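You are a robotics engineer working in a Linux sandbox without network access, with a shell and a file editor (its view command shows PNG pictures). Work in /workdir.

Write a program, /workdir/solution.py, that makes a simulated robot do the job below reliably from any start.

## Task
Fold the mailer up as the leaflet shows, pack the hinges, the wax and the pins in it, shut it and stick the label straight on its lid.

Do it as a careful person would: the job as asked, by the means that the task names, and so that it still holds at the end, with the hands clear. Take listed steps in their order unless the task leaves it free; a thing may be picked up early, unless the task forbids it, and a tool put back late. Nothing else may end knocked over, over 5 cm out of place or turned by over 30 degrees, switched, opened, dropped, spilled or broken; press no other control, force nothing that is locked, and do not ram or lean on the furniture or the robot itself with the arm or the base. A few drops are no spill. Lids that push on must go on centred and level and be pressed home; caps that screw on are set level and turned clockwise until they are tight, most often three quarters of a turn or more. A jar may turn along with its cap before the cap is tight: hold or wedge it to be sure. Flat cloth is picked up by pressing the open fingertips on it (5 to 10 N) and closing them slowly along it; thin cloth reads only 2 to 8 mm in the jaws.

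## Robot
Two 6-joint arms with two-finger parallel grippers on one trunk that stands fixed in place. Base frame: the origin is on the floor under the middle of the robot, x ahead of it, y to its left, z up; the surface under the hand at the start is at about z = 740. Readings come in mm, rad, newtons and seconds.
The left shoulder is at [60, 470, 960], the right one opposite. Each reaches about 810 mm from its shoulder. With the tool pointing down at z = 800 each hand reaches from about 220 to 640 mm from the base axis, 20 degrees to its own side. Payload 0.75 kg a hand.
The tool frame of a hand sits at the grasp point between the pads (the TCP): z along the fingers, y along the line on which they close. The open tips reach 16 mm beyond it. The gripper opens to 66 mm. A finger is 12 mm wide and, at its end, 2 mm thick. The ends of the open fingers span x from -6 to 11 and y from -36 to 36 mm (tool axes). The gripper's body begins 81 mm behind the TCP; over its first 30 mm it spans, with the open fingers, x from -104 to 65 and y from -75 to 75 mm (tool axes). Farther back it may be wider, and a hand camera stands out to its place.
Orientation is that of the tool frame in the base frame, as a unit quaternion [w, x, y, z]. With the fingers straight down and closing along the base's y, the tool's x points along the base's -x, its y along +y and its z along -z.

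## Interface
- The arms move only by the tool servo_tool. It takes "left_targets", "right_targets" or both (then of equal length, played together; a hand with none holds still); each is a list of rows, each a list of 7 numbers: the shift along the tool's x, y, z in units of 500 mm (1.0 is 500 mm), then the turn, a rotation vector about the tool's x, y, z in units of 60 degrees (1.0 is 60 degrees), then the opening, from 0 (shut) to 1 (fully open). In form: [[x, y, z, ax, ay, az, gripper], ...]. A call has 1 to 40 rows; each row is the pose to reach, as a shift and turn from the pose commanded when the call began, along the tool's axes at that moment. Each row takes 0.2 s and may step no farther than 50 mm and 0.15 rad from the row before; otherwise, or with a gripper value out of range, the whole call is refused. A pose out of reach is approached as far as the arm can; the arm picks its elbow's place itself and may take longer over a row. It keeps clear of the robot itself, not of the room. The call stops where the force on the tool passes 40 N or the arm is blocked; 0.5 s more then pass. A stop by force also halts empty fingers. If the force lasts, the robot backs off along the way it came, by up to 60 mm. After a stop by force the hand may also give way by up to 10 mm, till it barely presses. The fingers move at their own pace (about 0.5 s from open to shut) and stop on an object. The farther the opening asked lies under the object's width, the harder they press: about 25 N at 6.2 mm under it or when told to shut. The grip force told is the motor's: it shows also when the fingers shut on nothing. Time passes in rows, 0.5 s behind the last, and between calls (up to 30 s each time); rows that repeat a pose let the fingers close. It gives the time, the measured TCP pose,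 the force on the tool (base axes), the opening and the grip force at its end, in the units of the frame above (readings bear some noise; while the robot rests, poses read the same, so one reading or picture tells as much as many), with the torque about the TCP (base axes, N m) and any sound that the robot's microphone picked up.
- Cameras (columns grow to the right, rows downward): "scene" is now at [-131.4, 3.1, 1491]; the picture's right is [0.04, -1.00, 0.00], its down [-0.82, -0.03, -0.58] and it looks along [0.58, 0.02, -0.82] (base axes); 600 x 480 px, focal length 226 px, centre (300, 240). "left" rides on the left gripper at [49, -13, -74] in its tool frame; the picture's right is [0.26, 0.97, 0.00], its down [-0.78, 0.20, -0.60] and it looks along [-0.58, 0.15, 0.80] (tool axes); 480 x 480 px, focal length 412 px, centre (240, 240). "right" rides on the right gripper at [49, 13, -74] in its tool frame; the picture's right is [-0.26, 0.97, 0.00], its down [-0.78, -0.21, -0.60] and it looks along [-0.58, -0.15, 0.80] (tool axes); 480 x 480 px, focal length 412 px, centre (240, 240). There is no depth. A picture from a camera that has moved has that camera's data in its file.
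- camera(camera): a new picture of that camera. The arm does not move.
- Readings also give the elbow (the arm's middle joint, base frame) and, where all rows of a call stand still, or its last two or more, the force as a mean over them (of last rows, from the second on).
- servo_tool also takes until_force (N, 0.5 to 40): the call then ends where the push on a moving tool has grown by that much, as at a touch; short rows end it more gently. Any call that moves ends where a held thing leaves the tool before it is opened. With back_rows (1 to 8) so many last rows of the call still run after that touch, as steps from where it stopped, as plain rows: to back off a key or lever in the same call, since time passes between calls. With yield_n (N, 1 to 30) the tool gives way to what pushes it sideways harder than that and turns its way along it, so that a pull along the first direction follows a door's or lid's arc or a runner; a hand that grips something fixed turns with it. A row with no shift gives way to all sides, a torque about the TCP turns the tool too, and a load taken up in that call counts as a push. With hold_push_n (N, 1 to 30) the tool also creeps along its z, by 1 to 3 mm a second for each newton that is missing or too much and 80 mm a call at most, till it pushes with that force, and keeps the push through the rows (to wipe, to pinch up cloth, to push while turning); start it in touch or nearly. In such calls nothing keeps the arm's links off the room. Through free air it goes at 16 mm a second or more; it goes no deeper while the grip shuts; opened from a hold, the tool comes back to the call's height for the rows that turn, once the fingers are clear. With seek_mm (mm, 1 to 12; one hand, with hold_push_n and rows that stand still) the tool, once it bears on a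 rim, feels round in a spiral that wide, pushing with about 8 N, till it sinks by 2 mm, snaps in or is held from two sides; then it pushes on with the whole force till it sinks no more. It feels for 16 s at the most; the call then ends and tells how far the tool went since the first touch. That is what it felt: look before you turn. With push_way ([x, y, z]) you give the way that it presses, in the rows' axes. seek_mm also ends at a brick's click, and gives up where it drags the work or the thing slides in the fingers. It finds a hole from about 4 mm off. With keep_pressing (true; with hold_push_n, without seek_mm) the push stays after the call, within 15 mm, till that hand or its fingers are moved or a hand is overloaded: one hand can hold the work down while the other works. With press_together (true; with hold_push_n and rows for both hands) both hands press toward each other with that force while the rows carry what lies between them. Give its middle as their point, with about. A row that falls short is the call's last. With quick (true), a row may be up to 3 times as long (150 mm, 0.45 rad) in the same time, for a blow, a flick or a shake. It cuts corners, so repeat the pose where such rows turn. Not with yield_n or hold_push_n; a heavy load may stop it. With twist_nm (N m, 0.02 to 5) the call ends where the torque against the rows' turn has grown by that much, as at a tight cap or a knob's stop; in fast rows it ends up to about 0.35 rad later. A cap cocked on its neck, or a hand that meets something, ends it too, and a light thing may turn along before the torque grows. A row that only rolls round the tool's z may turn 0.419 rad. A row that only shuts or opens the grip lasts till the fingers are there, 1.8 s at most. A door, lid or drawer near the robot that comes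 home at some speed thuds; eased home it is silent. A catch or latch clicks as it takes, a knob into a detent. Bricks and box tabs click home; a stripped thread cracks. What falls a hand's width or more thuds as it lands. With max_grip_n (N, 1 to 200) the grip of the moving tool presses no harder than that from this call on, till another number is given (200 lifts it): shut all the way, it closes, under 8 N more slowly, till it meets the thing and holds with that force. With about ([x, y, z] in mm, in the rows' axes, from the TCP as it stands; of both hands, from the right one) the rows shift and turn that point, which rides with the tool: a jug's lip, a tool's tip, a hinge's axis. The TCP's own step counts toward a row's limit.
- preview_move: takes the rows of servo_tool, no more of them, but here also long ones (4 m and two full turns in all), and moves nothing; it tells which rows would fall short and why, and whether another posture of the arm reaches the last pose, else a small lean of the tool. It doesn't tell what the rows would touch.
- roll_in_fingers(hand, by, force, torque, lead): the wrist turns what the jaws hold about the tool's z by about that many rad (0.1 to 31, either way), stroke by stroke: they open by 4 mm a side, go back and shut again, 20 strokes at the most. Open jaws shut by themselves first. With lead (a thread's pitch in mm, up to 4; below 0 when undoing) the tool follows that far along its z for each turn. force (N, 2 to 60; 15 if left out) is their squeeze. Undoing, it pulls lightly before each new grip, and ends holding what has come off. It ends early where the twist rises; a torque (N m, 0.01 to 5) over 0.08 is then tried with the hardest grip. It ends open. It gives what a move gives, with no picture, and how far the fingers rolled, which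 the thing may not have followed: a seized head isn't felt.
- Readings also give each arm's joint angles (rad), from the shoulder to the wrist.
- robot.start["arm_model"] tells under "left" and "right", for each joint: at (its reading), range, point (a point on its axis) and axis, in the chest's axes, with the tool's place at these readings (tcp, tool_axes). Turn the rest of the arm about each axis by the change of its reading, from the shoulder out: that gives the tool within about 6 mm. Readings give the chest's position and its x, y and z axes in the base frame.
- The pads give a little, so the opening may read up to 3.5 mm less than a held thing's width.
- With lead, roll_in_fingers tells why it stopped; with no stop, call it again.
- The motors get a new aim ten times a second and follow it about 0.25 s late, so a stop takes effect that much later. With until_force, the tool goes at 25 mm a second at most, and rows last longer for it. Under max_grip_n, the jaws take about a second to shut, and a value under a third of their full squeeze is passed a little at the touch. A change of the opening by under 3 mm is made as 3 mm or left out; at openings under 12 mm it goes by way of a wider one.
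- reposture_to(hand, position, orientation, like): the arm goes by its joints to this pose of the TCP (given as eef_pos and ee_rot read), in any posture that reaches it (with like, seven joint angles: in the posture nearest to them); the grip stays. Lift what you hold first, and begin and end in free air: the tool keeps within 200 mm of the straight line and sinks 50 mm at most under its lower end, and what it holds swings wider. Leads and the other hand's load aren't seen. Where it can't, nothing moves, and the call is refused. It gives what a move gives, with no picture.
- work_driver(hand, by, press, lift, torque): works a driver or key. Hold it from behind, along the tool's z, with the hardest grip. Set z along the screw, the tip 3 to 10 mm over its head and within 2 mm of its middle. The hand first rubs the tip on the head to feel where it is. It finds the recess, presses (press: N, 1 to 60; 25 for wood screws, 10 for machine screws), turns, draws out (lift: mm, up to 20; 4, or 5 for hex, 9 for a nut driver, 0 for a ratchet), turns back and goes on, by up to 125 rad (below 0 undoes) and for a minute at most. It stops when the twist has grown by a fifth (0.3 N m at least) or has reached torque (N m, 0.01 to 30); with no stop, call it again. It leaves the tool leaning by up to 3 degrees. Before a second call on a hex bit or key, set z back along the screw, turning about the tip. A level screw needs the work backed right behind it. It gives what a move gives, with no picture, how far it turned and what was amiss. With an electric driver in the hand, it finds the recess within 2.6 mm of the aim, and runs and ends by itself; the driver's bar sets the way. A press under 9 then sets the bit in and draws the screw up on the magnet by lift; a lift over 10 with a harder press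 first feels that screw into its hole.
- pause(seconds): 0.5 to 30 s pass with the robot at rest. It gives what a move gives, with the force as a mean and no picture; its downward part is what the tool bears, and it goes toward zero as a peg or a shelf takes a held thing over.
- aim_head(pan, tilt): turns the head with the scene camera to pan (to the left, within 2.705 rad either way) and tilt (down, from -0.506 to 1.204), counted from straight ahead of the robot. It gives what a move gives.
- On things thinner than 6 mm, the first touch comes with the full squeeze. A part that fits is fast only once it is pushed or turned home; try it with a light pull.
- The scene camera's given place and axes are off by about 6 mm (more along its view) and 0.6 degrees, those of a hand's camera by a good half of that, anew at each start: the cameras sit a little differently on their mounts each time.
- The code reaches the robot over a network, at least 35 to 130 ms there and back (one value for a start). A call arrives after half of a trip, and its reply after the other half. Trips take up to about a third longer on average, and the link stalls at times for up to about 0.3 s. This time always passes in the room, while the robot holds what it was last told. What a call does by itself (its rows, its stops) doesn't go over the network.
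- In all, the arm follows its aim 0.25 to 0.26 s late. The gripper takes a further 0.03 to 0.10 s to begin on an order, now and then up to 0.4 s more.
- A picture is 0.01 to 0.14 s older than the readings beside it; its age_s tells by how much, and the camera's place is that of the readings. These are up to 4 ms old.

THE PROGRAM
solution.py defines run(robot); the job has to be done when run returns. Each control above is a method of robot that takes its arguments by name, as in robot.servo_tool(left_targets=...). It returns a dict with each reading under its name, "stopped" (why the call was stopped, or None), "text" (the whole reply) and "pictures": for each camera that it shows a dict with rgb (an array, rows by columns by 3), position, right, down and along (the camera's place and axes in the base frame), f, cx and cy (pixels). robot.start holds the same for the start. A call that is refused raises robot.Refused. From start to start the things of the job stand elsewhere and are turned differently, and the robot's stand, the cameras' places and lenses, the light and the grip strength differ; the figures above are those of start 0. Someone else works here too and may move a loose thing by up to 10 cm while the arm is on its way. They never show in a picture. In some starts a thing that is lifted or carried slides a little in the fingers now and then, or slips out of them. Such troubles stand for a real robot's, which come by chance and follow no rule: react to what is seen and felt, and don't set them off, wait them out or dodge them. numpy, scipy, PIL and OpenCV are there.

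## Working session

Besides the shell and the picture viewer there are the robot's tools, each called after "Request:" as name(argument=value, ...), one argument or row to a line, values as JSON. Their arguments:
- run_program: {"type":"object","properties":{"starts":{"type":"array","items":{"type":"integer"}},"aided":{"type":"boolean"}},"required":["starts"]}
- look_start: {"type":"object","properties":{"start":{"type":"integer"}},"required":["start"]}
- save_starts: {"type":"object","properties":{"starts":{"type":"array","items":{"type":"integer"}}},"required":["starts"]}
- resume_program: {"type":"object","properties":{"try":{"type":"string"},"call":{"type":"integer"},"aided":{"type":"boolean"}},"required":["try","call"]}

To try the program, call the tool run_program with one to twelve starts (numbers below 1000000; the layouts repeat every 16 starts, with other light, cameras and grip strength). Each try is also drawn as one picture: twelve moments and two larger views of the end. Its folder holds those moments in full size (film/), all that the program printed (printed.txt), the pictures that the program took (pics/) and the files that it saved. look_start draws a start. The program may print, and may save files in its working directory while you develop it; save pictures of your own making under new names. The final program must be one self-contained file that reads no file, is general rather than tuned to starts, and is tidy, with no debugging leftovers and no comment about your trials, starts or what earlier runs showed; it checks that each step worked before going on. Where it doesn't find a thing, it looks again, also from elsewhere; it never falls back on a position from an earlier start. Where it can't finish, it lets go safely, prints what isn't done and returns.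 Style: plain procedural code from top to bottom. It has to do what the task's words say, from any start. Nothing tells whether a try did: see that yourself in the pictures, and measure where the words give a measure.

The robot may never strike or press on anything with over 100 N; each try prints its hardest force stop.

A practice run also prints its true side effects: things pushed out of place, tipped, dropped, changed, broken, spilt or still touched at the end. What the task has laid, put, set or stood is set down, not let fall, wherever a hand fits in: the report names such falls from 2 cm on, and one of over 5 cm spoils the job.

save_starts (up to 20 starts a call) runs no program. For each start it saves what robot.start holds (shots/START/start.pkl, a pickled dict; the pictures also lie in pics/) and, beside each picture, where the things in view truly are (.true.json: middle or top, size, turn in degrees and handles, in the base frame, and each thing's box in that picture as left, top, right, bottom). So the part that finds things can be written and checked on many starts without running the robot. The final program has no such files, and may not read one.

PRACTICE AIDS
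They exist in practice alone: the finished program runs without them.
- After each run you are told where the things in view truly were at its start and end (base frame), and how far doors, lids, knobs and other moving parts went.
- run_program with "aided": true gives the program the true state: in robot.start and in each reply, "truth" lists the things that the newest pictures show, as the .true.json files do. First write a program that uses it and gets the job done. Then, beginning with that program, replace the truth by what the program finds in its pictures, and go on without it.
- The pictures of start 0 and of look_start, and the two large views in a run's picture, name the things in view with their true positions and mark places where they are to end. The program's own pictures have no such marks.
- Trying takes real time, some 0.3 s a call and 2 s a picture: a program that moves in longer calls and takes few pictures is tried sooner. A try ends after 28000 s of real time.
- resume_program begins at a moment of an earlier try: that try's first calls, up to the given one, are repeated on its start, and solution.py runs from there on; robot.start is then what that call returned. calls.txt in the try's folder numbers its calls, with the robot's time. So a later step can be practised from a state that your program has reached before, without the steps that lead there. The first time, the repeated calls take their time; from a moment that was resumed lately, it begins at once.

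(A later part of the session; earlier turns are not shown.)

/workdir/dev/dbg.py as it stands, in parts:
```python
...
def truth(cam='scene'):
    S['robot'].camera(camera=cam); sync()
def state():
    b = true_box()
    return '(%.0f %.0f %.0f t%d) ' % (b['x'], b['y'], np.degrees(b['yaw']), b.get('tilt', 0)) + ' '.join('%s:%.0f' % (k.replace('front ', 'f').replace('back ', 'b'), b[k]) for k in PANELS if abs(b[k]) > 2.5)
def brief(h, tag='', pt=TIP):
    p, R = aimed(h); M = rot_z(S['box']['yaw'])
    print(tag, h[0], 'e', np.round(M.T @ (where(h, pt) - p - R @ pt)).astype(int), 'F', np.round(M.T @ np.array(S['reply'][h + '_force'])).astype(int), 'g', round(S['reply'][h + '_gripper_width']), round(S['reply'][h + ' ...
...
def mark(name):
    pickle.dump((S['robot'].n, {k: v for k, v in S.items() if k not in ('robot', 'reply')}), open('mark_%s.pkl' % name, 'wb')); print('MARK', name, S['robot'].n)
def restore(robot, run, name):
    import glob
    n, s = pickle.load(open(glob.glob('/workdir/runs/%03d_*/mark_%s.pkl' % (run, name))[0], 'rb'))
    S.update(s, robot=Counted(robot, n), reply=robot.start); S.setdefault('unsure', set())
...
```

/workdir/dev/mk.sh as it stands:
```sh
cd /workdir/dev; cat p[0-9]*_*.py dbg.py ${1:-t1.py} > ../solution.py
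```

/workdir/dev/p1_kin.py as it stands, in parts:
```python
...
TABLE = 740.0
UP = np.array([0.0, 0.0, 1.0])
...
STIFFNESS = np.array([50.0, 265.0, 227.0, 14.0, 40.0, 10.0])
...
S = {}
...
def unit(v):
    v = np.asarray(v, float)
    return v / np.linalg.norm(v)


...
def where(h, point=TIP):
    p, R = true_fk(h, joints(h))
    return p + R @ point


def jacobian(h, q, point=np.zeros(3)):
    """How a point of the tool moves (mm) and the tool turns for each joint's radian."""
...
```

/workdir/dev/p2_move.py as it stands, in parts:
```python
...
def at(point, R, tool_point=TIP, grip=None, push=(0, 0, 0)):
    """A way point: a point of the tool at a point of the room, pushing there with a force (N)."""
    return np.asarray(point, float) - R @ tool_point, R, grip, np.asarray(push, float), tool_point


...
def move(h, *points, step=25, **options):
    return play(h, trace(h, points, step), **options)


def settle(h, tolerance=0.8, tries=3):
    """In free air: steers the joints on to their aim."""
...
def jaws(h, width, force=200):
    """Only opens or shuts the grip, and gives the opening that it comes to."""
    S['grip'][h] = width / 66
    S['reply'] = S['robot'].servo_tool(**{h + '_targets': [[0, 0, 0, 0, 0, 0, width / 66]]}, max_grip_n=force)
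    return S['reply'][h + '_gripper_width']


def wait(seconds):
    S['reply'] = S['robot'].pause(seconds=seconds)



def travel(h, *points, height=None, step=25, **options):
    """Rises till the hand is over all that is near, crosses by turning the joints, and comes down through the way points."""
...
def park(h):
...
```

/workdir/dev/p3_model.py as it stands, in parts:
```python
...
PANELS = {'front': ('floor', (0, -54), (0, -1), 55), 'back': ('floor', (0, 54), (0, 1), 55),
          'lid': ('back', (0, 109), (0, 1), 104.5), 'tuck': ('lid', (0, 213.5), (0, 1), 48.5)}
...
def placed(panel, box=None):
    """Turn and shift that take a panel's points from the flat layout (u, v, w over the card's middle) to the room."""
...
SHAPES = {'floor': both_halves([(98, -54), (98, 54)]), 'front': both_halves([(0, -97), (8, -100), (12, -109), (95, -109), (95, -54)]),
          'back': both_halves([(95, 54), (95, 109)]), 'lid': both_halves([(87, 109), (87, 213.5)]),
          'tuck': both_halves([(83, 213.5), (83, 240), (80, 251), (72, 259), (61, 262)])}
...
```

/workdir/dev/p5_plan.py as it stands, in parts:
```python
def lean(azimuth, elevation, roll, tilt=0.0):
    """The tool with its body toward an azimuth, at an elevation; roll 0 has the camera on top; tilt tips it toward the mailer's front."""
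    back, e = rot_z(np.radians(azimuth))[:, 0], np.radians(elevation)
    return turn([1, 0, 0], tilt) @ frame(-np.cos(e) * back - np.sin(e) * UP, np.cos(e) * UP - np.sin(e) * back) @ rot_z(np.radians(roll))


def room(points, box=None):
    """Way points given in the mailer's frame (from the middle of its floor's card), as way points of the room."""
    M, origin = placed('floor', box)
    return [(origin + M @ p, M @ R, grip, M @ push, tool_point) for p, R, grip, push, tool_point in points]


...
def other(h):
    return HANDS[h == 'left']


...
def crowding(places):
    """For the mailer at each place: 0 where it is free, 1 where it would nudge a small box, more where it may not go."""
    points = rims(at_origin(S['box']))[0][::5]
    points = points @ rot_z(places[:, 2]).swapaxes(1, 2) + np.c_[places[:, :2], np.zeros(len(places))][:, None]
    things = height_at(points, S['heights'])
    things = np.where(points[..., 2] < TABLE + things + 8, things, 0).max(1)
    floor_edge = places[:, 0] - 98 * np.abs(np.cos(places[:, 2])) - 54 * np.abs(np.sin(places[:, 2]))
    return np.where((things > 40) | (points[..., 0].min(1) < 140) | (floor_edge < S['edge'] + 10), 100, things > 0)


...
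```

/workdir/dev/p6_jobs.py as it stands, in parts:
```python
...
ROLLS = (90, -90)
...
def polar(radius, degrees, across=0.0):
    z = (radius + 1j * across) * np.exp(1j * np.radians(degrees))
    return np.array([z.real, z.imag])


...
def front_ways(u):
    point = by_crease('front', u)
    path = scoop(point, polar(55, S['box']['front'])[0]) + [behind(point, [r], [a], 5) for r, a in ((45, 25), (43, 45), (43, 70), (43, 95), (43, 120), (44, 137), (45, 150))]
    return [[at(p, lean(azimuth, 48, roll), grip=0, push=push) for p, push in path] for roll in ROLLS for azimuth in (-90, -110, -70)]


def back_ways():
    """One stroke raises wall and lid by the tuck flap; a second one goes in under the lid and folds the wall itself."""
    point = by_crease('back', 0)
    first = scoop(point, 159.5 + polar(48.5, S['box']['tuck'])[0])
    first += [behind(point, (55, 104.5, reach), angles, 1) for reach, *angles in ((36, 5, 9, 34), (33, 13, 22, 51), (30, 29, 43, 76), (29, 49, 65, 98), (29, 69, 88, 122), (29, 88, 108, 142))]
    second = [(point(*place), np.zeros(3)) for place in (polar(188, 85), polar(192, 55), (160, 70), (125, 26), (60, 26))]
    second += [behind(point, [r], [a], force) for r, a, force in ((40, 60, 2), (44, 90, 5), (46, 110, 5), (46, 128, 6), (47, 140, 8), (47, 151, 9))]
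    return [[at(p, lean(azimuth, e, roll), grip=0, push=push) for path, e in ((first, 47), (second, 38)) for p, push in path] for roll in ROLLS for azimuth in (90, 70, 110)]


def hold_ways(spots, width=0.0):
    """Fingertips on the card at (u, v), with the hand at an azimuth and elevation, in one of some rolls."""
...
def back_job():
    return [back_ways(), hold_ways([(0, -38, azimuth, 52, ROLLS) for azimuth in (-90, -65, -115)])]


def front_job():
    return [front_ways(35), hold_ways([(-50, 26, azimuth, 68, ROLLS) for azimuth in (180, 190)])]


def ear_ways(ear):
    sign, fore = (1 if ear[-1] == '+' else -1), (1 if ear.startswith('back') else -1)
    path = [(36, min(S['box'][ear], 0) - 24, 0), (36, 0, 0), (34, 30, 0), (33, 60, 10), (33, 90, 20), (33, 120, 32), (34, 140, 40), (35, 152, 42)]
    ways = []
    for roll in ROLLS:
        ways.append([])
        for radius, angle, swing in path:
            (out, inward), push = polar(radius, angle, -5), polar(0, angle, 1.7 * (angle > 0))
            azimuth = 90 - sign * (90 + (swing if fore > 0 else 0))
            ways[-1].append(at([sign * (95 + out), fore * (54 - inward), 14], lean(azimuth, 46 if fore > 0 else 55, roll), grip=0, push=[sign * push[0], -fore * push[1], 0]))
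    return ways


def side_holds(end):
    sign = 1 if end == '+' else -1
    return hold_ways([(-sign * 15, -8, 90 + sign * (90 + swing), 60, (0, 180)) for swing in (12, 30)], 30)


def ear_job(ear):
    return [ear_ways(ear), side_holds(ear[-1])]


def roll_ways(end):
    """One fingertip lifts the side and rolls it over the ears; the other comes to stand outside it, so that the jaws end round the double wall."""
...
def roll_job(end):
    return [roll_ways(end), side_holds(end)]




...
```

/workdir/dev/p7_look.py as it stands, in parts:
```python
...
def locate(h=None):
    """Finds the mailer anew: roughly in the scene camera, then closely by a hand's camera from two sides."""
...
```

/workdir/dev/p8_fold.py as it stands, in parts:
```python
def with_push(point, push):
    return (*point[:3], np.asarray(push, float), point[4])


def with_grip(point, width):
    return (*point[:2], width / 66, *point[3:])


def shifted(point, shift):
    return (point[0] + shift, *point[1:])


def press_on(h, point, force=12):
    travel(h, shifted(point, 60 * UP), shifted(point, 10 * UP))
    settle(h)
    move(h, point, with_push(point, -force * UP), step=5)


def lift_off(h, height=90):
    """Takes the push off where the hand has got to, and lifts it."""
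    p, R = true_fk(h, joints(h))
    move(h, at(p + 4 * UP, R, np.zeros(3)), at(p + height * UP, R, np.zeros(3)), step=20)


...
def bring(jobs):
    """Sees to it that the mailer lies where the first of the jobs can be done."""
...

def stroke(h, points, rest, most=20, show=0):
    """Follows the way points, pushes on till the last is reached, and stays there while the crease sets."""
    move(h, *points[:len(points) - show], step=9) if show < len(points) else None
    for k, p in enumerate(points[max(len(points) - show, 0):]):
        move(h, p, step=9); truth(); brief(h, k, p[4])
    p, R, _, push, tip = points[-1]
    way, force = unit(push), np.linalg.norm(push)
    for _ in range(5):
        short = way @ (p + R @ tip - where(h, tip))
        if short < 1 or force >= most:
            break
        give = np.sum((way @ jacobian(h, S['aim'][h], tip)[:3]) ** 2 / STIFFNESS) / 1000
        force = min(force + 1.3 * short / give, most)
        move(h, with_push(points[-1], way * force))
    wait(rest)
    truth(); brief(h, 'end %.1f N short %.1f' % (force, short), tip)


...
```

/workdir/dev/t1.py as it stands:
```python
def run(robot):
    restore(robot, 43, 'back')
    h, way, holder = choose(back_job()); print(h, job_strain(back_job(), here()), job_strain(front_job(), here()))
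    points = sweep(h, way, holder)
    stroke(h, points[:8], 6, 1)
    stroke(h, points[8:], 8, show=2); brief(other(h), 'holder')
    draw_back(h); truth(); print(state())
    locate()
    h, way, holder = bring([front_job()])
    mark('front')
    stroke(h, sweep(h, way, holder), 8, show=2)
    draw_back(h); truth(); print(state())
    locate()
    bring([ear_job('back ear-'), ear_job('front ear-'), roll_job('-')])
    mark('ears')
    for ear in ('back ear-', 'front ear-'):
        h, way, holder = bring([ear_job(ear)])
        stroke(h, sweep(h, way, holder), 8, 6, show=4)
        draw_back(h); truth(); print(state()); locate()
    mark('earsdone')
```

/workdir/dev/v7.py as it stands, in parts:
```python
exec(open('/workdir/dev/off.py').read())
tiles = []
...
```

```bash
cd /workdir; cat > dev/hd.sh <<'E'
f=$(ls -d /workdir/runs/* | tail -1)/printed.txt; n=$(( $(stat -c %s $f) - 1400 )); [ $n -gt 0 ] && head -c $n $f | cut -c1-${1:-220}
E
sh dev/hd.sh
```

```text
left [0.3] [0.6]
end 1.0 N short -2.7 l e [ 1 -1 -4] F [-4  4  1] g 0 24 (367 -66 -14 t0) front:18 back:98 lid:9 tuck:28 inner-:16 inner+:20
0 l e [-6 -3  0] F [-9 12 16] g 0 25 (367 -66 -14 t0) front:18 back:138 lid:-25 tuck:25 bear-:-6 inner-:16 bear+:-6 inner+:20
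1 l e [-6 -1  3] F [-11  15  22] g 0 24 (367 -66 -14 t0) front:18 back:145 lid:-36 tuck:21 bear-:-22 inner-:16 bear+:-22 inner+:20
end 10.0 N short -1.0 l e [-6 -5 -2] F [-3  7 15] g 0 24 (367 -66 -14 t0) front:18 back:152 lid:-45 tuck:21 bear-:-49 inner-:16 bear+:-49 inner+:20
holder r e [-1  0 -2] F [-2 -3 19] g 0 0 (367 -66 -14 t0) front:18 back:152 lid:-45 tuck:21 bear-:-49 inner-:16 bear+:-49 inner+:20
(367 -67 -14 t0) front:18 back:88 lid:-19 tuck:21 bear-:-24 inner-:16 bear+:-24 inner+:20
seen [ 2.3  3.7 -0.1] 126 0.72 0.29
seen [ 2.6  3.2 -0. ] 208 0.65 0.57
MARK front 309
0 r e [-6  3 -1] F [-3 -9  6] g 0 26 (368 -66 -14 t0) front:136 back:76 lid:-20 tuck:21 bear-:-24 inner-:16 bear+:-24 inner+:20
1 r e [-5  1  1] F [ -6 -13  15] g 0 26 (369 -65 -13 t0) front:144 back:76 lid:-20 tuck:21 fear-:-19 bear-:-24 inner-:16 fear+:-19 bear+:-24 inner+:20
end 5.0 N short 0.4 r e [-5  3 -1] F [-4 -9 10] g 0 26 (369 -65 -13 t0) front:147 back:76 lid:-20 tuck:21 fear-:-29 bear-:-24 inner-:16 fear+:-29 bear+:-24 inner+:20
(369 -64 -13 t0) front:87 back:76 lid:-20 tuck:21 fear-:-13 bear-:-24 inner-:16 fear+:-13 bear+:-24 inner+:20
seen [2.1 3.4 0.3] 216 0.8 0.21
seen [2.6 3.2 0.2] 244 0.78 0.51
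ro
```

```bash
cd /workdir/dev; cat > clr.py <<'E'
exec(open('/workdir/dev/off.py').read())
from scipy.spatial import ConvexHull
from functools import lru_cache
def blk(xs, ys, zs): return [(x, y, z) for x in xs for y in ys for z in zs]
@lru_cache(None)
def pieces(w):
    P = {}
    for s in (1, -1):
        P['f%+d' % s] = blk((-3, 8), (s * w, s * (w + 2)), (16,)) + blk((-21, 24), (s * (w + 4), s * (w + 22)), (-38,)) + blk((-25, 29), (s * (w + 6), s * (w + 26)), (-54,)) + blk((-18, 22), (s * (w + 6), s * (w + 26)), (-76,))
    P.update(rail=blk((-18, 27), (-76, 76), (-101, -76)), cam=blk((25, 62), (-22, 22), (-95, -73)), d405=blk((-108, -40), (-28, 28), (-138, -98)), motor=blk((-38, 20), (-30, 30), (-230, -100)))
    return {k: (np.array(v, float), np.unique(np.round(ConvexHull(v).equations, 6), axis=0)) for k, v in P.items()}
def fill(shape, step=4):
    sh = np.array(shape, np.float32); g = np.stack(np.meshgrid(*[np.arange(a, b, step) for a, b in zip(sh.min(0), sh.max(0))]), -1).reshape(-1, 2)
    g = g[[cv2.pointPolygonTest(sh, tuple(map(float, p)), False) > 0 for p in g]]
    e = np.vstack([a + (b - a) * np.linspace(0, 1, int(np.linalg.norm(b - a) / 3) + 2)[:, None] for a, b in zip(sh, np.roll(sh, -1, 0))])
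    return np.c_[np.vstack([g, e]), np.zeros(len(g) + len(e))]
FILL = {k: fill(s, 6) for k, s in SHAPES.items()}
def mk(**a):
    b = dict({k: 0.0 for k in PANELS}, x=0., y=0., yaw=0.)
    for k, v in a.items():
        k = {'bear': 'back ear', 'fear': 'front ear'}.get(k.rstrip('pm_'), k) if k[:4] in ('bear', 'fear') and len(k) == 4 else k
        for name in PANELS:
            key = name.replace('back ', 'b').replace('front ', 'f').replace('+', 'P').replace('-', 'M')
            if k in (name, key, key.rstrip('PM'), name.rstrip('+-')): b[name] = float(v)
    return b
def cloud(box):
    pts, own = [], []
    for k in FILL:
        R, p = placed(k, box); pts.append(FILL[k] @ R.T + p - UP * (TABLE + 1.5)); own += [k] * len(FILL[k])
    return np.vstack(pts), np.array(own)
def hand_points(pt):
    out = []
    for k, (V, _) in pieces(round((pt[2] or 0) * 33)).items():
        I, J = np.triu_indices(len(V), 1); out.append((V[I, None] + (V[J] - V[I])[:, None] * np.linspace(0, 1, 5)[:, None]).reshape(-1, 3))
    return np.vstack(out) @ pt[1].T + pt[0]
def gaps(pt, cl, skip=(), near=22):
    """Sorted (gap, piece, panel); panels in skip are not counted near the tool point."""
    P, own = cl; X = (P - pt[0]) @ pt[1]
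    keep = ~(np.isin(own, skip) & (np.linalg.norm(X - pt[4], axis=1) < near)); X, own = X[keep], own[keep]
    out = []
    for k, (V, E) in pieces(round((pt[2] or 0) * 33)).items():
        d = (X @ E[:, :3].T + E[:, 3]).max(1) - 1.5
        for _ in range(2):
            i = d.argmin(); out.append((round(float(d[i])), k, str(own[i]))); d = np.where(own == own[i], 1e3, d)
        if k[0] != 'f': out.append((round(float((V @ pt[1].T + pt[0])[:, 2].min() + 1.5)), k, 'table'))
    return sorted(out)
def hands_gap(a, b):
    X = hand_points(a); return gaps(b, (X, np.array(['hand'] * len(X))))
def show(tag, g, under=10): print(tag, [x for x in g if x[0] < under])
E
cat > c1.py <<'E'
exec(open('/workdir/dev/clr.py').read())
base = dict(back=88, lid=-19, tuck=21, bear=-20, inner=16)
states = [cloud(mk(**base, front=f, fear=e)) for f, e in ((90, 0), (120, 0), (135, 0), (148, -30))]
S['box'] = mk(**base, front=18)
res = []
for u in (-70, -50):
  for v in (8, 14, 20, 26):
    for az in (180, 195, 210):
      for el in (50, 60, 70):
        for roll in (0, 90, 180, -90):
            pt = hold_ways([(u, v, az, el, (roll,))])[0][0]
            g = min(gaps(pt, c, ('floor',), 100)[0] for c in states)
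            hg = max(min([x for x in hands_gap(w[k], pt) if x[2] == 'hand'][0] for k in (-1, -3)) for w in front_ways(45)[::3])
            res.append((min(g[0], hg[0]), u, v, az, el, roll, g, hg))
for r in sorted(res, reverse=True)[:14]: print(r)
print('side holder')
base = dict(back=88, front=87, lid=-19, tuck=21, inner=16)
states = [cloud(mk(**base, bear=e, fear=e)) for e in (-20, 90)] + [cloud(mk(**dict(base, inner=90), bear=90, fear=90, outer=90, top=90))]
res = []
for u in (-15,):
  for v in (-12, -6, 0, 6):
    for az in (180, 195, 210):
      for el in (55, 65, 75):
        for roll in (0, 90, 180, -90):
            pt = hold_ways([(u, v, az, el, (roll,))])[0][0]
            g = min([x for x in gaps(pt, c, ('floor',), 100) if x[2] != 'table'][0] for c in states)
            res.append((g[0], u, v, az, el, roll, g))
for r in sorted(res, reverse=True)[:24]: print(r)
E
time python3 c1.py
```

```text
(1, -70, 26, 195, 50, 90, (1, 'd405', 'wing-'), (53, 'cam', 'hand'))
(0, -70, 26, 210, 60, 90, (0, 'f+1', 'front'), (40, 'cam', 'hand'))
(0, -70, 20, 210, 70, -90, (0, 'f-1', 'front'), (5, 'd405', 'hand'))
(-1, -70, 26, 210, 60, -90, (-1, 'f-1', 'front'), (16, 'd405', 'hand'))
(-1, -70, 20, 195, 50, 90, (-1, 'f+1', 'front ear-'), (54, 'cam', 'hand'))
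(-1, -70, 14, 195, 70, -90, (-1, 'f-1', 'front'), (26, 'd405', 'hand'))
(-2, -50, 26, 210, 60, -90, (-2, 'f-1', 'front'), (4, 'd405', 'hand'))
(-2, -50, 20, 195, 60, -90, (-2, 'cam', 'wing-'), (25, 'd405', 'hand'))
(-2, -50, 14, 210, 70, 180, (-2, 'f-1', 'front'), (8, 'rail', 'hand'))
(-2, -50, 14, 195, 70, -90, (-2, 'f-1', 'front'), (10, 'd405', 'hand'))
(-2, -50, 8, 180, 70, -90, (-2, 'cam', 'lid'), (30, 'rail', 'hand'))
(-2, -70, 20, 195, 60, -90, (-2, 'cam', 'wing-'), (36, 'd405', 'hand'))
(-2, -70, 20, 195, 50, -90, (-2, 'f-1', 'front ear-'), (46, 'd405', 'hand'))
(-2, -70, 14, 210, 70, 180, (-2, 'f-1', 'front'), (18, 'rail', 'hand'))
side holder
(13, -15, -12, 180, 75, -90, (13, 'cam', 'lid'))
(12, -15, -6, 195, 75, -90, (12, 'cam', 'lid'))
(10, -15, 0, 210, 75, -90, (10, 'cam', 'lid'))
(8, -15, 0, 195, 75, -90, (8, 'cam', 'lid'))
(7, -15, 6, 210, 75, -90, (7, 'cam', 'lid'))
(7, -15, -6, 210, 75, 180, (7, 'rail', 'lid'))
(7, -15, -6, 180, 75, -90, (7, 'cam', 'lid'))
(7, -15, -12, 195, 75, -90, (7, 'f-1', 'front'))
(7, -15, -12, 180, 65, -90, (7, 'rail', 'outer-'))
(6, -15, 0, 210, 65, 0, (6, 'rail', 'lid'))
(6, -15, -6, 210, 75, -90, (6, 'f-1', 'front'))
(6, -15, -6, 195, 55, 0, (6, 'd405', 'front ear-'))
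(6, -15, -6, 180, 65, -90, (6, 'cam', 'lid'))
(6, -15, -12, 195, 75, 180, (6, 'rail', 'lid'))
(6, -15, -12, 195, 75, 0, (6, 'rail', 'lid'))
(5, -15, -6, 195, 65, 0, (5, 'rail', 'lid'))
(5, -15, -12, 195, 65, 0, (5, 'f+1', 'front'))
(4, -15, 6, 195, 75, -90, (4, 'cam', 'lid'))
(4, -15, -6, 210, 75, 0, (4, 'rail', 'lid'))
(4, -15, -12, 210, 75, 180, (4, 'f-1', 'front'))
(4, -15, -12, 210, 75, 0, (4, 'f+1', 'front'))
(3, -15, 6, 210, 65, 0, (3, 'rail', 'lid'))
(3, -15, 6, 195, 65, -90, (3, 'rail', 'outer-'))
(3, -15, 0, 195, 65, -90, (3, 'rail', 'outer-'))
real	0m5.230s
user	0m5.268s
sys	0m0.076s
```

```bash
cd /workdir/dev; cat > c1.py <<'E'
exec(open('/workdir/dev/clr.py').read())
base = dict(back=88, lid=-33, tuck=21, bear=-20, inner=16)
states = [cloud(mk(**base, front=f, fear=e)) for f, e in ((90, 0), (120, 0), (135, 0), (146, -25))]
S['box'] = mk(**base, front=18)
res = []
for u in (-65, -45):
  for v in (16, 22, 28):
    for az in (165, 180, 195):
      for el in (55, 65, 75):
        for roll in (0, 90, 180, -90):
            pt = hold_ways([(u, v, az, el, (roll,))])[0][0]
            g = min(gaps(pt, c, ('floor',), 100)[0] for c in states)
            hg = [min([x for x in hands_gap(w[k], pt) if x[2] == 'hand'][0] for k in (-1, -3))[0] for w in front_ways(45)[::3]]
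            res.append((min(g[0], max(hg) - 10), u, v, az, el, roll, g, hg))
for r in sorted(res, reverse=True)[:8]: print(r)
print('side holder')
base = dict(back=88, front=87, lid=-33, tuck=21, inner=16)
states = [cloud(mk(**base, bear=e, fear=e)) for e in (-20, 90)] + [cloud(mk(**dict(base, inner=90), bear=90, fear=90, outer=90, top=90))]
for az in (150, 165, 180, 195, 210):
  for el in (60, 72):
    res = []
    for v in (-12, -6, 0, 6, 12):
        for roll in (0, 90, 180, -90):
            pt = hold_ways([(-15, v, az, el, (roll,))])[0][0]
            g = min([x for x in gaps(pt, c, ('floor',), 100) if x[2] != 'table'][0] for c in states)
            res.append((g[0], v, roll, g[1], g[2]))
    print(az, el, [max(r for r in res if r[2] == roll) for roll in (0, 180, 90, -90)])
print('ears')
for ear, fore, key in (('back ear+', 1, 'bearP'), ('front ear+', -1, 'fearP')):
  for otherear in (-15, 90):
    states = {a: cloud(mk(**base, **dict(dict(bear=otherear, fear=otherear), **{key: a}))) for a in (-20, 30, 90, 120, 152)}
    res = []
    for el in (32, 40, 48, 60):
      for roll in (0, 180, 90, -90):
        for swing in (-20, 0, 20):
            worst = (99,)
            for a, c in states.items():
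                out, inward = polar(34, a, -5)
                pt = at([95 + out, fore * (54 - inward), 18], lean(-fore * swing, el, roll), grip=0)
                worst = min(worst, gaps(pt, c, (ear,), 30)[0] + (a,))
            res.append((worst, el, roll, swing))
    print(ear, otherear); [print('  ', r) for r in sorted(res, reverse=True)[:7]]
E
time python3 c1.py
```

```text
(1, -45, 22, 195, 65, -90, (1, 'cam', 'wing-'), [-17, 16])
(1, -65, 22, 195, 75, -90, (1, 'cam', 'lid'), [-17, 15])
(1, -65, 22, 195, 65, -90, (1, 'cam', 'wing-'), [-6, 28])
(1, -65, 16, 195, 75, -90, (1, 'f-1', 'front'), [-19, 16])
(0, -65, 22, 195, 55, -90, (0, 'f-1', 'front'), [6, 39])
(0, -65, 16, 180, 75, -90, (0, 'cam', 'wing-'), [-1, 33])
(-1, -45, 16, 180, 75, -90, (-1, 'cam', 'lid'), [-16, 20])
(-2, -45, 28, 195, 65, -90, (-2, 'cam', 'wing-'), [-19, 15])
side holder
150 60 [(-11, -12, 0, 'd405', 'wing-'), (-10, -12, 180, 'rail', 'lid'), (-20, -12, 90, 'd405', 'lid'), (-8, -12, -90, 'rail', 'outer-')]
150 72 [(-3, -12, 0, 'd405', 'wing-'), (-1, -12, 180, 'rail', 'lid'), (-11, -12, 90, 'd405', 'lid'), (1, -12, -90, 'rail', 'wing-')]
165 60 [(-5, -12, 0, 'rail', 'lid'), (-5, -12, 180, 'rail', 'lid'), (-18, -12, 90, 'd405', 'lid'), (-2, -6, -90, 'rail', 'outer-')]
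165 72 [(3, -12, 0, 'rail', 'lid'), (2, -12, 180, 'rail', 'lid'), (-10, -12, 90, 'd405', 'lid'), (7, -12, -90, 'cam', 'lid')]
180 60 [(2, -12, 0, 'rail', 'lid'), (0, -12, 180, 'cam', 'outer-'), (-11, -12, 90, 'd405', 'wing-'), (3, 0, -90, 'cam', 'lid')]
180 72 [(8, -12, 0, 'rail', 'lid'), (6, -12, 180, 'rail', 'lid'), (-6, -12, 90, 'd405', 'lid'), (13, -12, -90, 'cam', 'lid')]
195 60 [(8, -6, 0, 'f+1', 'front'), (-4, 12, 180, 'cam', 'outer-'), (-2, -6, 90, 'rail', 'outer-'), (-1, 12, -90, 'rail', 'outer-')]
195 72 [(10, -6, 0, 'rail', 'lid'), (10, -6, 180, 'cam', 'outer-'), (4, -12, 90, 'd405', 'lid'), (11, 6, -90, 'cam', 'lid')]
210 60 [(8, 6, 0, 'd405', 'front ear-'), (-4, 12, 180, 'cam', 'outer-'), (-6, 0, 90, 'rail', 'front ear-'), (-6, 0, -90, 'rail', 'front ear-')]
210 72 [(10, 0, 0, 'f+1', 'front'), (10, 0, 180, 'cam', 'front'), (5, 0, 90, 'd405', 'lid'), (8, 12, -90, 'rail', 'front')]
ears
back ear+ -15
   ((5, 'f-1', 'back ear+', 152), 40, 180, 20)
   ((2, 'f-1', 'back ear+', 152), 48, 180, 20)
   ((2, 'f-1', 'back ear+', 152), 48, 90, 20)
   ((2, 'f+1', 'back ear+', 152), 48, -90, 20)
   ((1, 'rail', 'inner+', 90), 40, 90, 20)
   ((1, 'rail', 'inner+', 90), 40, -90, 20)
   ((0, 'cam', 'inner+', 90), 32, 180, 0)
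back ear+ 90
   ((5, 'f-1', 'back ear+', 152), 40, 180, 20)
   ((2, 'f-1', 'back ear+', 152), 48, 180, 20)
   ((2, 'f-1', 'back ear+', 152), 48, 90, 20)
   ((2, 'f+1', 'back ear+', 152), 48, -90, 20)
   ((1, 'rail', 'inner+', 90), 40, 90, 20)
   ((1, 'rail', 'inner+', 90), 40, -90, 20)
   ((0, 'cam', 'inner+', 90), 32, 180, 0)
front ear+ -15
   ((2, 'f-1', 'front ear+', 152), 48, 90, 20)
   ((1, 'rail', 'inner+', 90), 40, 90, 20)
   ((0, 'f-1', 'front ear+', 152), 40, 90, 0)
   ((0, 'f-1', 'front ear+', 152), 40, 0, 0)
   ((0, 'f+1', 'front ear+', 152), 40, 180, 0)
   ((0, 'f+1', 'front ear+', 152), 40, -90, 0)
   ((0, 'cam', 'inner+', 90), 32, 180, 0)
front ear+ 90
   ((2, 'f-1', 'front ear+', 152), 48, 90, 20)
   ((1, 'rail', 'inner+', 90), 40, 90, 20)
   ((0, 'f-1', 'front ear+', 152), 40, 90, 0)
   ((0, 'f-1', 'front ear+', 152), 40, 0, 0)
   ((0, 'f+1', 'front ear+', 152), 40, 180, 0)
   ((0, 'f+1', 'front ear+', 152), 40, -90, 0)
   ((0, 'cam', 'inner+', 90), 32, 180, 0)
real	0m6.107s
user	0m6.252s
sys	0m0.044s
```

```bash
cd /workdir/dev; python3 - <<'E'
p='p6_jobs.py'; s=open(p).read()
a=s.index("def front_job"); b=s.index("def ear_job")
s=s[:a]+'''def front_job():
    return [front_ways(45), hold_ways([(-62, 21, 195, 65, [-90]), (-62, 16, 180, 74, [-90])])]


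def ear_ways(ear):
    """The shut fingertips come in from the side behind an ear, and sweep it round over the floor."""
    sign, fore, now = 1 if ear[-1] == '+' else -1, 1 if ear.startswith('back') else -1, S['box'][ear]
    path = [(85, now - 12, 0), (39, now - 22, 0)] + [(37 - angle / 50, angle, 1.7) for angle in np.linspace(now + 5, 152, 7)]
    ways = []
    for roll in (*ROLLS, 180):
        ways.append([])
        for radius, angle, force in path:
            (out, inward), push = polar(radius, angle, -5), polar(0, angle, force)
            swing = np.interp(angle, (0, 152), (-10, 18))
            ways[-1].append(at([sign * (95 + out), fore * (54 - inward), 20], lean(90 - sign * (90 + fore * swing), 43, roll), grip=0, push=[sign * push[0], -fore * push[1], 0]))
    return ways


def side_holds(end):
    sign = 1 if end == '+' else -1
    return hold_ways([(-sign * 38, v, 90 + sign * (90 + swing), 77, (0, -90 * sign)) for v, swing in ((-10, 0), (-5, 25))])


'''+s[b:]
s=s.replace("(45, 150))]","(45, 148))]").replace("(47, 151, 9))]","(47, 150, 9))]")
open(p,'w').write(s)
E
sh mk.sh; cat > c2.py <<'E'
exec(open('/workdir/dev/clr.py').read())
base = dict(back=88, front=87, lid=-33, tuck=21, inner=16)
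for ear, key in (('back ear+', 'bearP'), ('front ear+', 'fearP')):
    S['box'] = mk(**base, bear=-22, fear=-13)
    now = S['box'][ear]
    for w in ear_ways(ear):
        out = []
        for a, pt in zip([now, now, *np.linspace(now + 5, 152, 7)], w):
            g = gaps(pt, cloud(dict(S['box'], **{ear: a})), (ear,), 25 * (a != now))[0]
            out.append(g if g[0] < 6 else '.')
        print(ear, out, [min(hands_gap(pt, hh[0])[0][0] for pt in w[-2:]) for hh in side_holds('+')])
S['box'] = mk(**base, bear=88, fear=88)
states = [(0, 0, 16)] * 3 + [(8, 3, 23), (20, 8, 30), (35, 10, 36), (55, 10, 36), (75, 10, 32), (90, 10, 32), (90, 22, 45), (90, 40, 58), (90, 60, 70), (90, 78, 82), (90, 90, 90)]
for w in roll_ways('+'):
    print()
    for st, pt in zip(states, w):
        c = cloud(dict(S['box'], **dict(zip(('outer+', 'top+', 'inner+'), st))))
        print(st, [x for x in gaps(pt, c, ('inner+',), 12) if x[0] < 6], [[x for x in hands_gap(pt, hh[0]) if x[2] == 'hand'][0][0] for hh in side_holds('+')])
c = cloud(dict(S['box'], **{'outer-': 90, 'top-': 90, 'inner-': 90}))
for hh in side_holds('+'): print([x for x in gaps(hh[0], c, ('floor',), 100) if x[0] < 12])
E
python3 c2.py
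```

```text
back ear+ ['.', (0, 'f+1', 'back ear+'), '.', '.', '.', '.', '.', '.', (3, 'f-1', 'back ear+')] [59, 55, 56, 48]
back ear+ ['.', (0, 'f-1', 'back ear+'), '.', '.', '.', '.', '.', '.', (2, 'f+1', 'back ear+')] [60, 55, 56, 48]
back ear+ ['.', (2, 'f+1', 'back ear+'), '.', '.', '.', '.', '.', '.', (3, 'f-1', 'back ear+')] [59, 55, 56, 48]
front ear+ ['.', (3, 'f+1', 'front ear+'), '.', '.', '.', '.', '.', '.', (3, 'f-1', 'front ear+')] [60, 55, 53, 45]
front ear+ ['.', (3, 'f+1', 'front ear+'), '.', '.', '.', '.', '.', (-8, 'd405', 'wing+'), (-16, 'd405', 'wing+')] [59, 55, 53, 45]
front ear+ ['.', (5, 'f-1', 'front ear+'), '.', '.', '.', '.', '.', (5, 'f+1', 'front ear+'), (3, 'rail', 'wing+')] [59, 55, 52, 45]

(0, 0, 16) [] [189, 177, 165, 153]
(0, 0, 16) [] [178, 166, 155, 143]
(0, 0, 16) [(-4, 'f-1', 'inner+'), (2, 'f+1', 'inner+')] [166, 154, 144, 138]
(8, 3, 23) [(-3, 'f-1', 'inner+'), (1, 'f+1', 'inner+')] [166, 154, 145, 133]
(20, 8, 30) [(-2, 'f-1', 'inner+'), (5, 'f+1', 'inner+')] [155, 143, 135, 123]
(35, 10, 36) [(3, 'f-1', 'inner+')] [137, 125, 119, 107]
(55, 10, 36) [] [114, 102, 99, 87]
(75, 10, 32) [(5, 'f+1', 'inner+'), (5, 'f-1', 'inner+')] [88, 76, 75, 63]
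(90, 10, 32) [(5, 'f-1', 'inner+')] [64, 52, 54, 42]
(90, 22, 45) [(5, 'f+1', 'outer+'), (5, 'f-1', 'inner+')] [51, 40, 42, 35]
(90, 40, 58) [] [49, 40, 38, 31]
(90, 60, 70) [] [32, 20, 22, 15]
(90, 78, 82) [(1, 'f+1', 'outer+'), (3, 'f+1', 'back ear+'), (5, 'f-1', 'inner+')] [11, 0, 8, -1]
(90, 90, 90) [(0, 'f+1', 'outer+'), (2, 'f+1', 'back ear+'), (2, 'f-1', 'inner+'), (4, 'f-1', 'top+')] [11, -1, 8, 0]

(0, 0, 16) [] [189, 177, 165, 153]
(0, 0, 16) [] [178, 166, 154, 142]
(0, 0, 16) [(-4, 'f+1', 'inner+'), (2, 'f-1', 'inner+')] [166, 154, 144, 138]
(8, 3, 23) [(-3, 'f+1', 'inner+'), (1, 'f-1', 'inner+')] [166, 154, 145, 133]
(20, 8, 30) [(-2, 'f+1', 'inner+'), (5, 'f-1', 'inner+')] [155, 143, 135, 123]
(35, 10, 36) [(3, 'f+1', 'inner+')] [137, 125, 119, 107]
(55, 10, 36) [] [114, 102, 98, 86]
(75, 10, 32) [(4, 'f-1', 'inner+'), (5, 'f+1', 'inner+')] [88, 76, 75, 63]
(90, 10, 32) [(5, 'f+1', 'inner+')] [64, 52, 53, 41]
(90, 22, 45) [(5, 'f+1', 'inner+'), (5, 'f-1', 'outer+')] [51, 40, 41, 35]
(90, 40, 58) [] [49, 40, 38, 31]
(90, 60, 70) [] [31, 19, 20, 13]
(90, 78, 82) [(1, 'f-1', 'outer+'), (3, 'f-1', 'back ear+'), (5, 'f+1', 'inner+')] [11, -1, 6, -1]
(90, 90, 90) [(0, 'f-1', 'outer+'), (2, 'f+1', 'inner+'), (2, 'f-1', 'back ear+'), (4, 'f+1', 'top+')] [10, -1, 6, -1]
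[(6, 'rail', 'lid')]
[]
[(9, 'f-1', 'inner-'), (9, 'f-1', 'top-'), (9, 'rail', 'lid'), (11, 'f+1', 'front')]
[(7, 'f-1', 'inner-'), (7, 'f-1', 'top-')]
```

```bash
cd /workdir/dev; python3 - <<'E'
p='p6_jobs.py'; s=open(p).read()
s=s.replace("(39, now - 22, 0)]","(39, now - 28, 0)]").replace("for roll in (*ROLLS, 180):","for roll in (90 * sign, 180, -90 * sign)[:3 if fore > 0 else 2]:")
s=s.replace("""    return [back_ways(), hold_ways([(0, -38, azimuth, 52, ROLLS) for azimuth in (-90, -65, -115)])]""",
"""    low, high = (hold_ways([(0, -38, azimuth, elevation, ROLLS) for azimuth in (-90, -75, -105)]) for elevation in (52, 72))
    return [back_ways(), [a + b for a, b in zip(low, high)]]""")
s=s.replace("(-sign * 38, v,","(-sign * 40, v,")
open(p,'w').write(s)
p='p5_plan.py'; s=open(p).read()
s=s.replace("(points[..., 0].min(1) < 140)","(points[..., 0] < np.where(points[..., 2] > TABLE + 60, 210, 140)).any(1)")
open(p,'w').write(s)
p='p8_fold.py'; s=open(p).read()
a=s.index("def stroke")
s=s[:a]+'''def stroke(h, points, most=0, show=0):
    """Follows the way points, and pushes harder, up to a force, till the last one is reached."""
    move(h, *points[:len(points) - show], step=9) if show < len(points) else None
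    for k, p in enumerate(points[max(len(points) - show, 0):]):
        move(h, p, step=9); truth(); brief(h, k, p[4])
    p, R, _, push, tip = points[-1]
    force = np.linalg.norm(push)
    while force < most:
        short = unit(push) @ (p + R @ tip - where(h, tip))
        if short < 1:
            break
        give = np.sum((unit(push) @ jacobian(h, S['aim'][h], tip)[:3]) ** 2 / STIFFNESS) / 1000
        force = min(force + max(1.3 * short / give, most / 10), most)
        move(h, with_push(points[-1], unit(push) * force))
    truth(); brief(h, 'end %.1f N' % force, tip)


def take_up(jobs):
    """Brings the mailer to its place. The other hand holds the floor down, and the working hand goes to the beginning of its way."""
    h, way, holder = bring(jobs)
    points, holder = room(way), room(holder)
    park(h)
    press_on(other(h), holder[0])
    travel(h, shifted(points[0], 15 * UP), points[0])
    settle(h)
    return h, points, holder


def draw_back(h, *points):
    move(h, *[with_push(point, (0, 0, 0)) for point in points], step=15)
    park(h)
    lift_off(other(h))
    truth(); print(state())


def fold_back():
    """Folds the back wall well past upright, since card springs back; the holding hand meanwhile bends the lid out of the way."""
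    h, points, holder = take_up([back_job(), front_job()])
    stroke(h, points[1:9])
    wait(6)
    stroke(h, points[9:], 18)
    move(other(h), with_push(holder[1], -12 * UP), step=8)
    truth(); brief(other(h), 'tipped')
    wait(8)
    draw_back(h, points[16], points[13], points[12])


def fold_front():
    h, points, _ = take_up([front_job()])
    stroke(h, points[1:], 18)
    wait(8)
    draw_back(h, points[7], points[5])


def fold_ear(ear):
    h, points, _ = take_up([ear_job(ear), ear_job('front ear' + ear[-1])])
    stroke(h, points[1:], 6, show=SHOW)
    wait(8)
    draw_back(h, points[6], points[5], points[3])


def roll_side(end):
    h, points, _ = take_up([roll_job(end)])
    stroke(h, points[1:], show=10)
    print(jaws(h, 0, 15)); truth(); brief(h, 'squeezed')
    jaws(h, 30); truth(); brief(h, 'open')
    draw_back(h, shifted(with_grip(points[-1], 30), 60 * UP))
'''
open(p,'w').write(s)
E
cat > t1.py <<'E'
SHOW = 3
def run(robot):
    global SHOW
    restore(robot, 43, 'back')
    fold_back(); locate()
    fold_front(); locate()
    bring([ear_job('back ear-'), ear_job('front ear-'), roll_job('-')])
    mark('ears')
    for ear in ('back ear-', 'front ear-'):
        fold_ear(ear); locate()
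    bring([roll_job('-')])
    mark('roll')
    roll_side('-')
E
sh mk.sh
```

```text
(no output)
```

Request:
resume_program(
  try="043_start7",
  call=279,
  aided=true,
)

```text
start 7: the program ran to its end; ended at 1091 s after 176 calls; force stops 0; side effects: none; picture: runs/048_start7/film.png
truly, at the start (base frame, mm): mailer middle [365.0, 29.0, 741.0], turned -107.0 degrees; hinges middle [320.0, 397.0, 753.0], turned -41.0 degrees; mailer inside top [369.0, 28.0, 743.0], turned -107.0 degrees; wax middle [482.0, 465.0, 750.0], turned -83.0 degrees; pins middle [619.0, 186.0, 752.0], turned 80.0 degrees; label middle [417.0, -301.0, 815.0], turned -75.0 degrees; mailer left inner wall middle [420.0, 207.0, 741.0], turned to 0.0 degrees (shut 90.0, open 0.0); mailer left wall top middle [411.0, 179.0, 741.0], turned to 0.0 degrees (shut 90.0, open 0.0); mailer left front ear middle [324.0, 166.0, 741.0], turned to -0.0 degrees (shut 90.0, open 0.0); mailer left outer wall middle [402.0, 149.0, 741.0], turned to -0.0 degrees (shut 90.0, open 0.0); mailer right front ear middle [253.0, -61.0, 741.0], turned to -0.0 degrees (shut 90.0, open 0.0); mailer right outer wall middle [327.0, -92.0, 741.0], turned to -0.0 degrees (shut 90.0, open 0.0); mailer front wall middle [287.0, 53.0, 741.0], turned to 0.0 degrees (shut 90.0, open 0.0); mailer right wall top middle [318.0, -121.0, 741.0], turned to 0.0 degrees (shut 90.0, open 0.0); mailer left back ear middle [477.0, 118.0, 741.0], turned to 0.0 degrees (shut 90.0, open 0.0); mailer right inner wall middle [309.0, -150.0, 741.0], turned to 0.0 degrees (shut 90.0, open 0.0)
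truly, at the end (base frame, mm): mailer middle [347.0, 57.0, 741.0], turned -107.0 degrees; hinges middle [519.0, 587.0, 753.0], turned 0.0 degrees; mailer inside top [350.0, 56.0, 743.0], turned -107.0 degrees; wax middle [397.0, 573.0, 750.0], turned -1.0 degrees; pins middle [400.0, 488.0, 752.0], turned 180.0 degrees; label middle [418.0, -300.0, 815.0], turned -75.0 degrees; mailer front wall middle [290.0, 74.0, 768.0], turned to 79.1 degrees (shut 90.0, open 0.0); mailer lid middle [448.0, 27.0, 830.0], turned to -35.9 degrees (shut 90.0, open 0.0); mailer back wall middle [404.0, 40.0, 768.0], turned to 77.3 degrees (shut 90.0, open 0.0); mailer right lid wing middle [418.0, -76.0, 830.0], turned to 0.1 degrees (shut 90.0, open 0.0); mailer right front ear middle [253.0, -38.0, 767.0], turned to -7.2 degrees (shut 90.0, open 0.0); mailer right back ear middle [380.0, -74.0, 765.0], turned to -24.3 degrees (shut 90.0, open 0.0); mailer right outer wall middle [310.0, -63.0, 742.0], turned to 0.7 degrees (shut 90.0, open 0.0); mailer left inner wall middle [380.0, 169.0, 809.0], turned to 70.7 degrees (shut 90.0, open 0.0); mailer left front ear middle [340.0, 159.0, 772.0], turned to 89.8 degrees (shut 90.0, open 0.0); mailer tuck flap middle [496.0, 13.0, 886.0], turned to 20.5 degrees (shut 90.0, open 0.0)
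truly, parts that move: mailer left inner wall turns from 90 (shut) to 0 (open) degrees: 0 at the start, 0 to 125.8 on the way, 70.7 at the end; mailer left wall top turns from 90 (shut) to 0 (open) degrees: 0 at the start, 0 to 34.4 on the way, 14 at the end; mailer left front ear turns from 90 (shut) to 0 (open) degrees: -0 at the start, -20.1 to 153.2 on the way, 89.8 at the end; mailer left outer wall turns from 90 (shut) to 0 (open) degrees: -0 at the start, -0 to 92 on the way, 51.3 at the end; mailer right front ear turns from 90 (shut) to 0 (open) degrees: -0 at the start, -20.1 to -0 on the way, -7.2 at the end; mailer right outer wall turns from 90 (shut) to 0 (open) degrees: -0 at the start, -0 to 0.7 on the way, 0.7 at the end; mailer front wall turns from 90 (shut) to 0 (open) degrees: 0 at the start, 0 to 143.5 on the way, 79.1 at the end; mailer right wall top turns from 90 (shut) to 0 (open) degrees: 0 at the start, 0 to 0.8 on the way, 0.4 at the end
] 204 0.65 0.39
seen [0.6 1.9 0.5] 161 0.64 0.45
MARK roll 412
0 l e [-1 -1  2] F [-2  3 -4] g 0 23 (346 53 -106 t0) front:77 back:76 lid:-36 tuck:20 fear-:91 bear-:88 outer-:14 top-:13 inner-:36 fear+:-7 bear+:-24 inner+:20
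1 l e [1 2 2] F [-3  1 -3] g 0 23 (346 53 -106 t0) front:77 back:76 lid:-36 tuck:20 fear-:91 bear-:88 outer-:32 top-:13 inner-:37 fear+:-7 bear+:-24 inner+:20
2 l e [1 0 2] F [-2  0 -3] g 0 23 (346 53 -106 t0) front:77 back:76 lid:-36 tuck:20 fear-:91 bear-:88 outer-:58 top-:8 inner-:29 fear+:-7 bear+:-24 inner+:20
3 l e [ 4 -3  2] F [ 0  3 -3] g 0 24 (346 53 -106 t0) front:77 back:76 lid:-36 tuck:20 fear-:91 bear-:88 outer-:79 top-:7 inner-:28 fear+:-7 bear+:-24 inner+:20
4 l e [ 4 -4  0] F [-1  1  4] g 50 0 (346 53 -106 t0) front:77 back:76 lid:-36 tuck:20 fear-:91 bear-:91 outer-:91 top-:10 inner-:32 fear+:-7 bear+:-24 inner+:20
5 l e [ 3 -3 -1] F [0 2 4] g 56 1 (346 53 -106 t0) front:77 back:76 lid:-36 tuck:20 fear-:92 bear-:92 outer-:91 top-:15 inner-:53 fear+:-7 bear+:-24 inner+:20
6 l e [-1 -3 -2] F [ 0 -2  0] g 54 1 (346 53 -106 t0) front:77 back:76 lid:-36 tuck:20 fear-:91 bear-:89 outer-:89 top-:15 inner-:89 fear+:-7 bear+:-24 inner+:20
7 l e [2 0 5] F [ 0 -7 10] g 40 3 (346 53 -106 t0) front:79 back:76 lid:-36 tuck:20 fear-:109 bear-:97 outer-:92 top-:11 inner-:107 fear+:-7 bear+:-24 inner+:20
STOP stopped in row 3 (left hand): the held thing left the tool; the commanded pose is now the measured one []
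8 l e [0 0 0] F [1 1 4] g 21 10 (347 52 -106 t0) front:79 back:76 lid:-36 tuck:20 fear-:90 bear-:90 outer-:90 top-:22 inner-:126 fear+:-7 bear+:-24 inner+:20
9 l e [ 5  5 15] F [-3 -6 25] g 18 23 (347 52 -106 t0) front:79 back:77 lid:-36 tuck:20 fear-:90 bear-:90 outer-:90 top-:30 inner-:125 fear+:-7 bear+:-24 inner+:20
end 0.0 N l e [ 5  5 15] F [-3 -6 25] g 18 23 (347 52 -106 t0) front:79 back:77 lid:-36 tuck:20 fear-:90 bear-:90 outer-:90 top-:31 inner-:125 fear+:-7 bear+:-24 inner+:20
17.0
squeezed l e [ 4  5 15] F [-3 -5 25] g 17 17 (347 52 -106 t0) front:79 back:77 lid:-36 tuck:20 fear-:90 bear-:90 outer-:90 top-:34 inner-:123 fear+:-7 bear+:-24 inner+:20
open l e [ 3 -1  1] F [3 0 3] g 30 1 (348 59 -107 t0) front:79 back:78 lid:-36 tuck:20 fear-:90 bear-:90 outer-:90 top-:28 inner-:122 fear+:-7 bear+:-24 inner+:20
sync left [-1.2 -1.2  0.7  0.8 -0.1 -1.5]
sync left [-0.4 -0.3  0.7  0.3 -0.1 -0.3]
(347 57 -107 t0) front:79 back:77 lid:-36 tuck:20 fear-:90 bear-:88 outer-:51 top-:14 inner-:71 fear+:-7 bear+:-24 inner+:20
```

```bash
sh /workdir/dev/hd.sh
```

```text
end 1.0 N l e [ 1  0 -4] F [-7  6  1] g 0 24 (367 -66 -14 t0) front:18 back:96 lid:10 tuck:29 inner-:16 inner+:20
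end 10.8 N l e [-6 -3  0] F [-10  15  22] g 0 24 (368 -67 -14 t0) front:18 back:147 lid:-38 tuck:20 bear-:-28 inner-:16 bear+:-28 inner+:20
tipped r e [-1 -3 -1] F [-3 -6 17] g 0 0 (368 -68 -14 t0) front:18 back:150 lid:-64 tuck:20 bear-:-41 inner-:16 bear+:-41 inner+:20
(368 -68 -14 t0) front:18 back:86 lid:-34 tuck:20 bear-:-24 inner-:16 bear+:-24 inner+:20
seen [ 1.7  3.3 -0.2] 159 0.8 0.46
seen [ 1.6  3.2 -0.1] 202 0.73 0.42
end 5.0 N r e [-6  3  1] F [ -5 -10  13] g 0 25 (370 -64 -12 t0) front:142 back:85 lid:-34 tuck:20 fear-:-12 bear-:-24 inner-:16 fear+:-12 bear+:-24 inner+:20
(370 -64 -12 t0) front:85 back:85 lid:-34 tuck:20 fear-:-7 bear-:-24 inner-:16 fear+:-7 bear+:-24 inner+:20
seen [2.  3.8 0.1] 207 0.78 0.18
seen [ 1.7  3.8 -0. ] 222 0.83 0.34
route 13 [ 350.   60. -105.]
slid 13/13 r e [0 1 0] F [ 1  2 -1] g 36 0 (348 57 -106 t0) front:84 back:77 lid:-36 tuck:20 fear-:-7 bear-:-24 inner-:16 fear+:-7 bear+:-24 inner+:20
seen [1.3 2.  0.4] 153 0.6 0.16
seen [1.5 2.3 0.5] 146 0.82 0.4
MARK ears 349
0 l e [ 5 -1  3] F [ 0  4 -5] g 0 26 (348 56 -106 t0) front:84 back:84 lid:-36 tuck:20 fear-:-7 bear-:99 inner-:16 fear+:-7 bear+:-24 inner+:20
1 l e [4 0 3] F [ 0  4 -4] g 0 26 (348 56 -106 t0) front:84 back:79 lid:-36 tuck:20 fear-:-7 bear-:123 inner-:16 fear+:-7 bear+:-24 inner+:20
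2 l e [1 3 3] F [-2 -5  3] g 0 26 (348 56 -106 t0) front:84 back:76 lid:-36 tuck:20 fear-:-7 bear-:147 inner-:16 fear+:-7 bear+:-24 inner+:20
end 1.7 N l e [1 3 3] F [-2 -5  3] g 0 26 (348 56 -106 t0) front:84 back:76 lid:-36 tuck:20 fear-:-7 bear-:147 inner-:16 fear+:-7 bear+:-24 inner+:20
(347 56 -106 t0) front:84 back:76 lid:-36 tuck:20 fear-:-7 bear-:88 inner-:16 fear+:-7 bear+:-24 inner+:20
seen [1.5 0.7 0.6] 210 0.75 0.26
seen [1.9 0.9 0.6] 115 0.56 0.43
0 l e [ 4 -1  2] F [-1 -4  1] g 0 26 (347 56 -106 t0) front:82 back:76 lid:-36 tuck:20 fear-:104 bear-:88 inner-:16 fear+:-7 bear+:-24 inner+:20
1 l e [ 6 -3  2] F [-2 -4  1] g 0 26 (347 56 -106 t0) front:79 back:76 lid:-36 tuck:20 fear-:132 bear-:88 inner-:16 fear+:-7 bear+:-24 inner+:20
2 l e [ 3 -3  1] F [-3 -4  2] g 0 25 (347 56 -106 t0) front:77 back:76 lid:-36 tuck:20 fear-:153 bear-:88 inner-:16 fear+:-7 bear+:-24 inner+:20
end 1.7 N l e [ 3 -3  1] F [-3 -4  2] g 0 25 (347 56 -106 t0) front:77 back:76 lid:-36 tuck:20 fear-:153 bear-:88 inner-:16 fear+:-7 bear+:-24 inner+:20
(346 53 -106 t0) front:77 back:76 lid:-36 tuck:20 fear-:91 bear-:88 inner-:16 fear+:-7 bear+:-24 inner+:20
seen [0.3 1.9 0.5] 204 0.65 0.39
seen [0.6 1.9 0.5] 161 0.64 0.45
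MARK roll 412
0 l e [-1 -1  2] F [-2  3 -4] g 0 23 (346 53 -106 t0) front:77 back:76 lid:-36 tuck:20 fear-:91 bear-:88 outer-:14 top-:13 inner-:36 fear+:-7 bear+:-24 inner+:20
1 l e [1 2 2] F [-3  1 -3] g 0 23 (346 53 -106 t0) front:77 back:76 lid:-36 tuck:20 fear-:91 bear-:88 outer-:32 top-:13 inner-:37 fear+:-7 bear+:-24 inner+:20
2 l e [1 0 2] F [-2  0 -3] g 0 23 (346 53 -106 t0) front:77 back:76 lid:-36 tuck:20 fear-:91 bear-:88 outer-:58 top-:8 inner-:29 fear+:-7 bear+:-24 inner+:20
3 l e [ 4 -3  2] F [ 0  3 -3] g 0 24 (346 53 -106 t0) front:77 back:76 lid:-36 tuck:20 fear-:91 bear-:88 outer-:79 top-:7 inner-:28 fear+:-7 bear+:-24 inner+:20
4 l e [ 4 -4  0] F [-1  1  4] g 50 0 (346 53 -106 t0) front:77 back:76 lid:-36 tuck:20 fear-:91 bear-:91 outer-:91 top-:10 inner-:32 fear+:-7 bear+:-24 inner+:20
5 l e [ 3 -3 -1] F [0 2 4] g 56 1 (346 53 -106 t0) front:77 back:76 lid:-36 tuck:20 fear-:92 bear-:92 outer-:91 top-:15 inner-:53 fear+:-7 bear+:-24 inner+:20
6 l e [-1 -3 -2] F [ 0 -2  0] g 54 1 (346 53 -106 t0) front:77 back:76 lid:-
```

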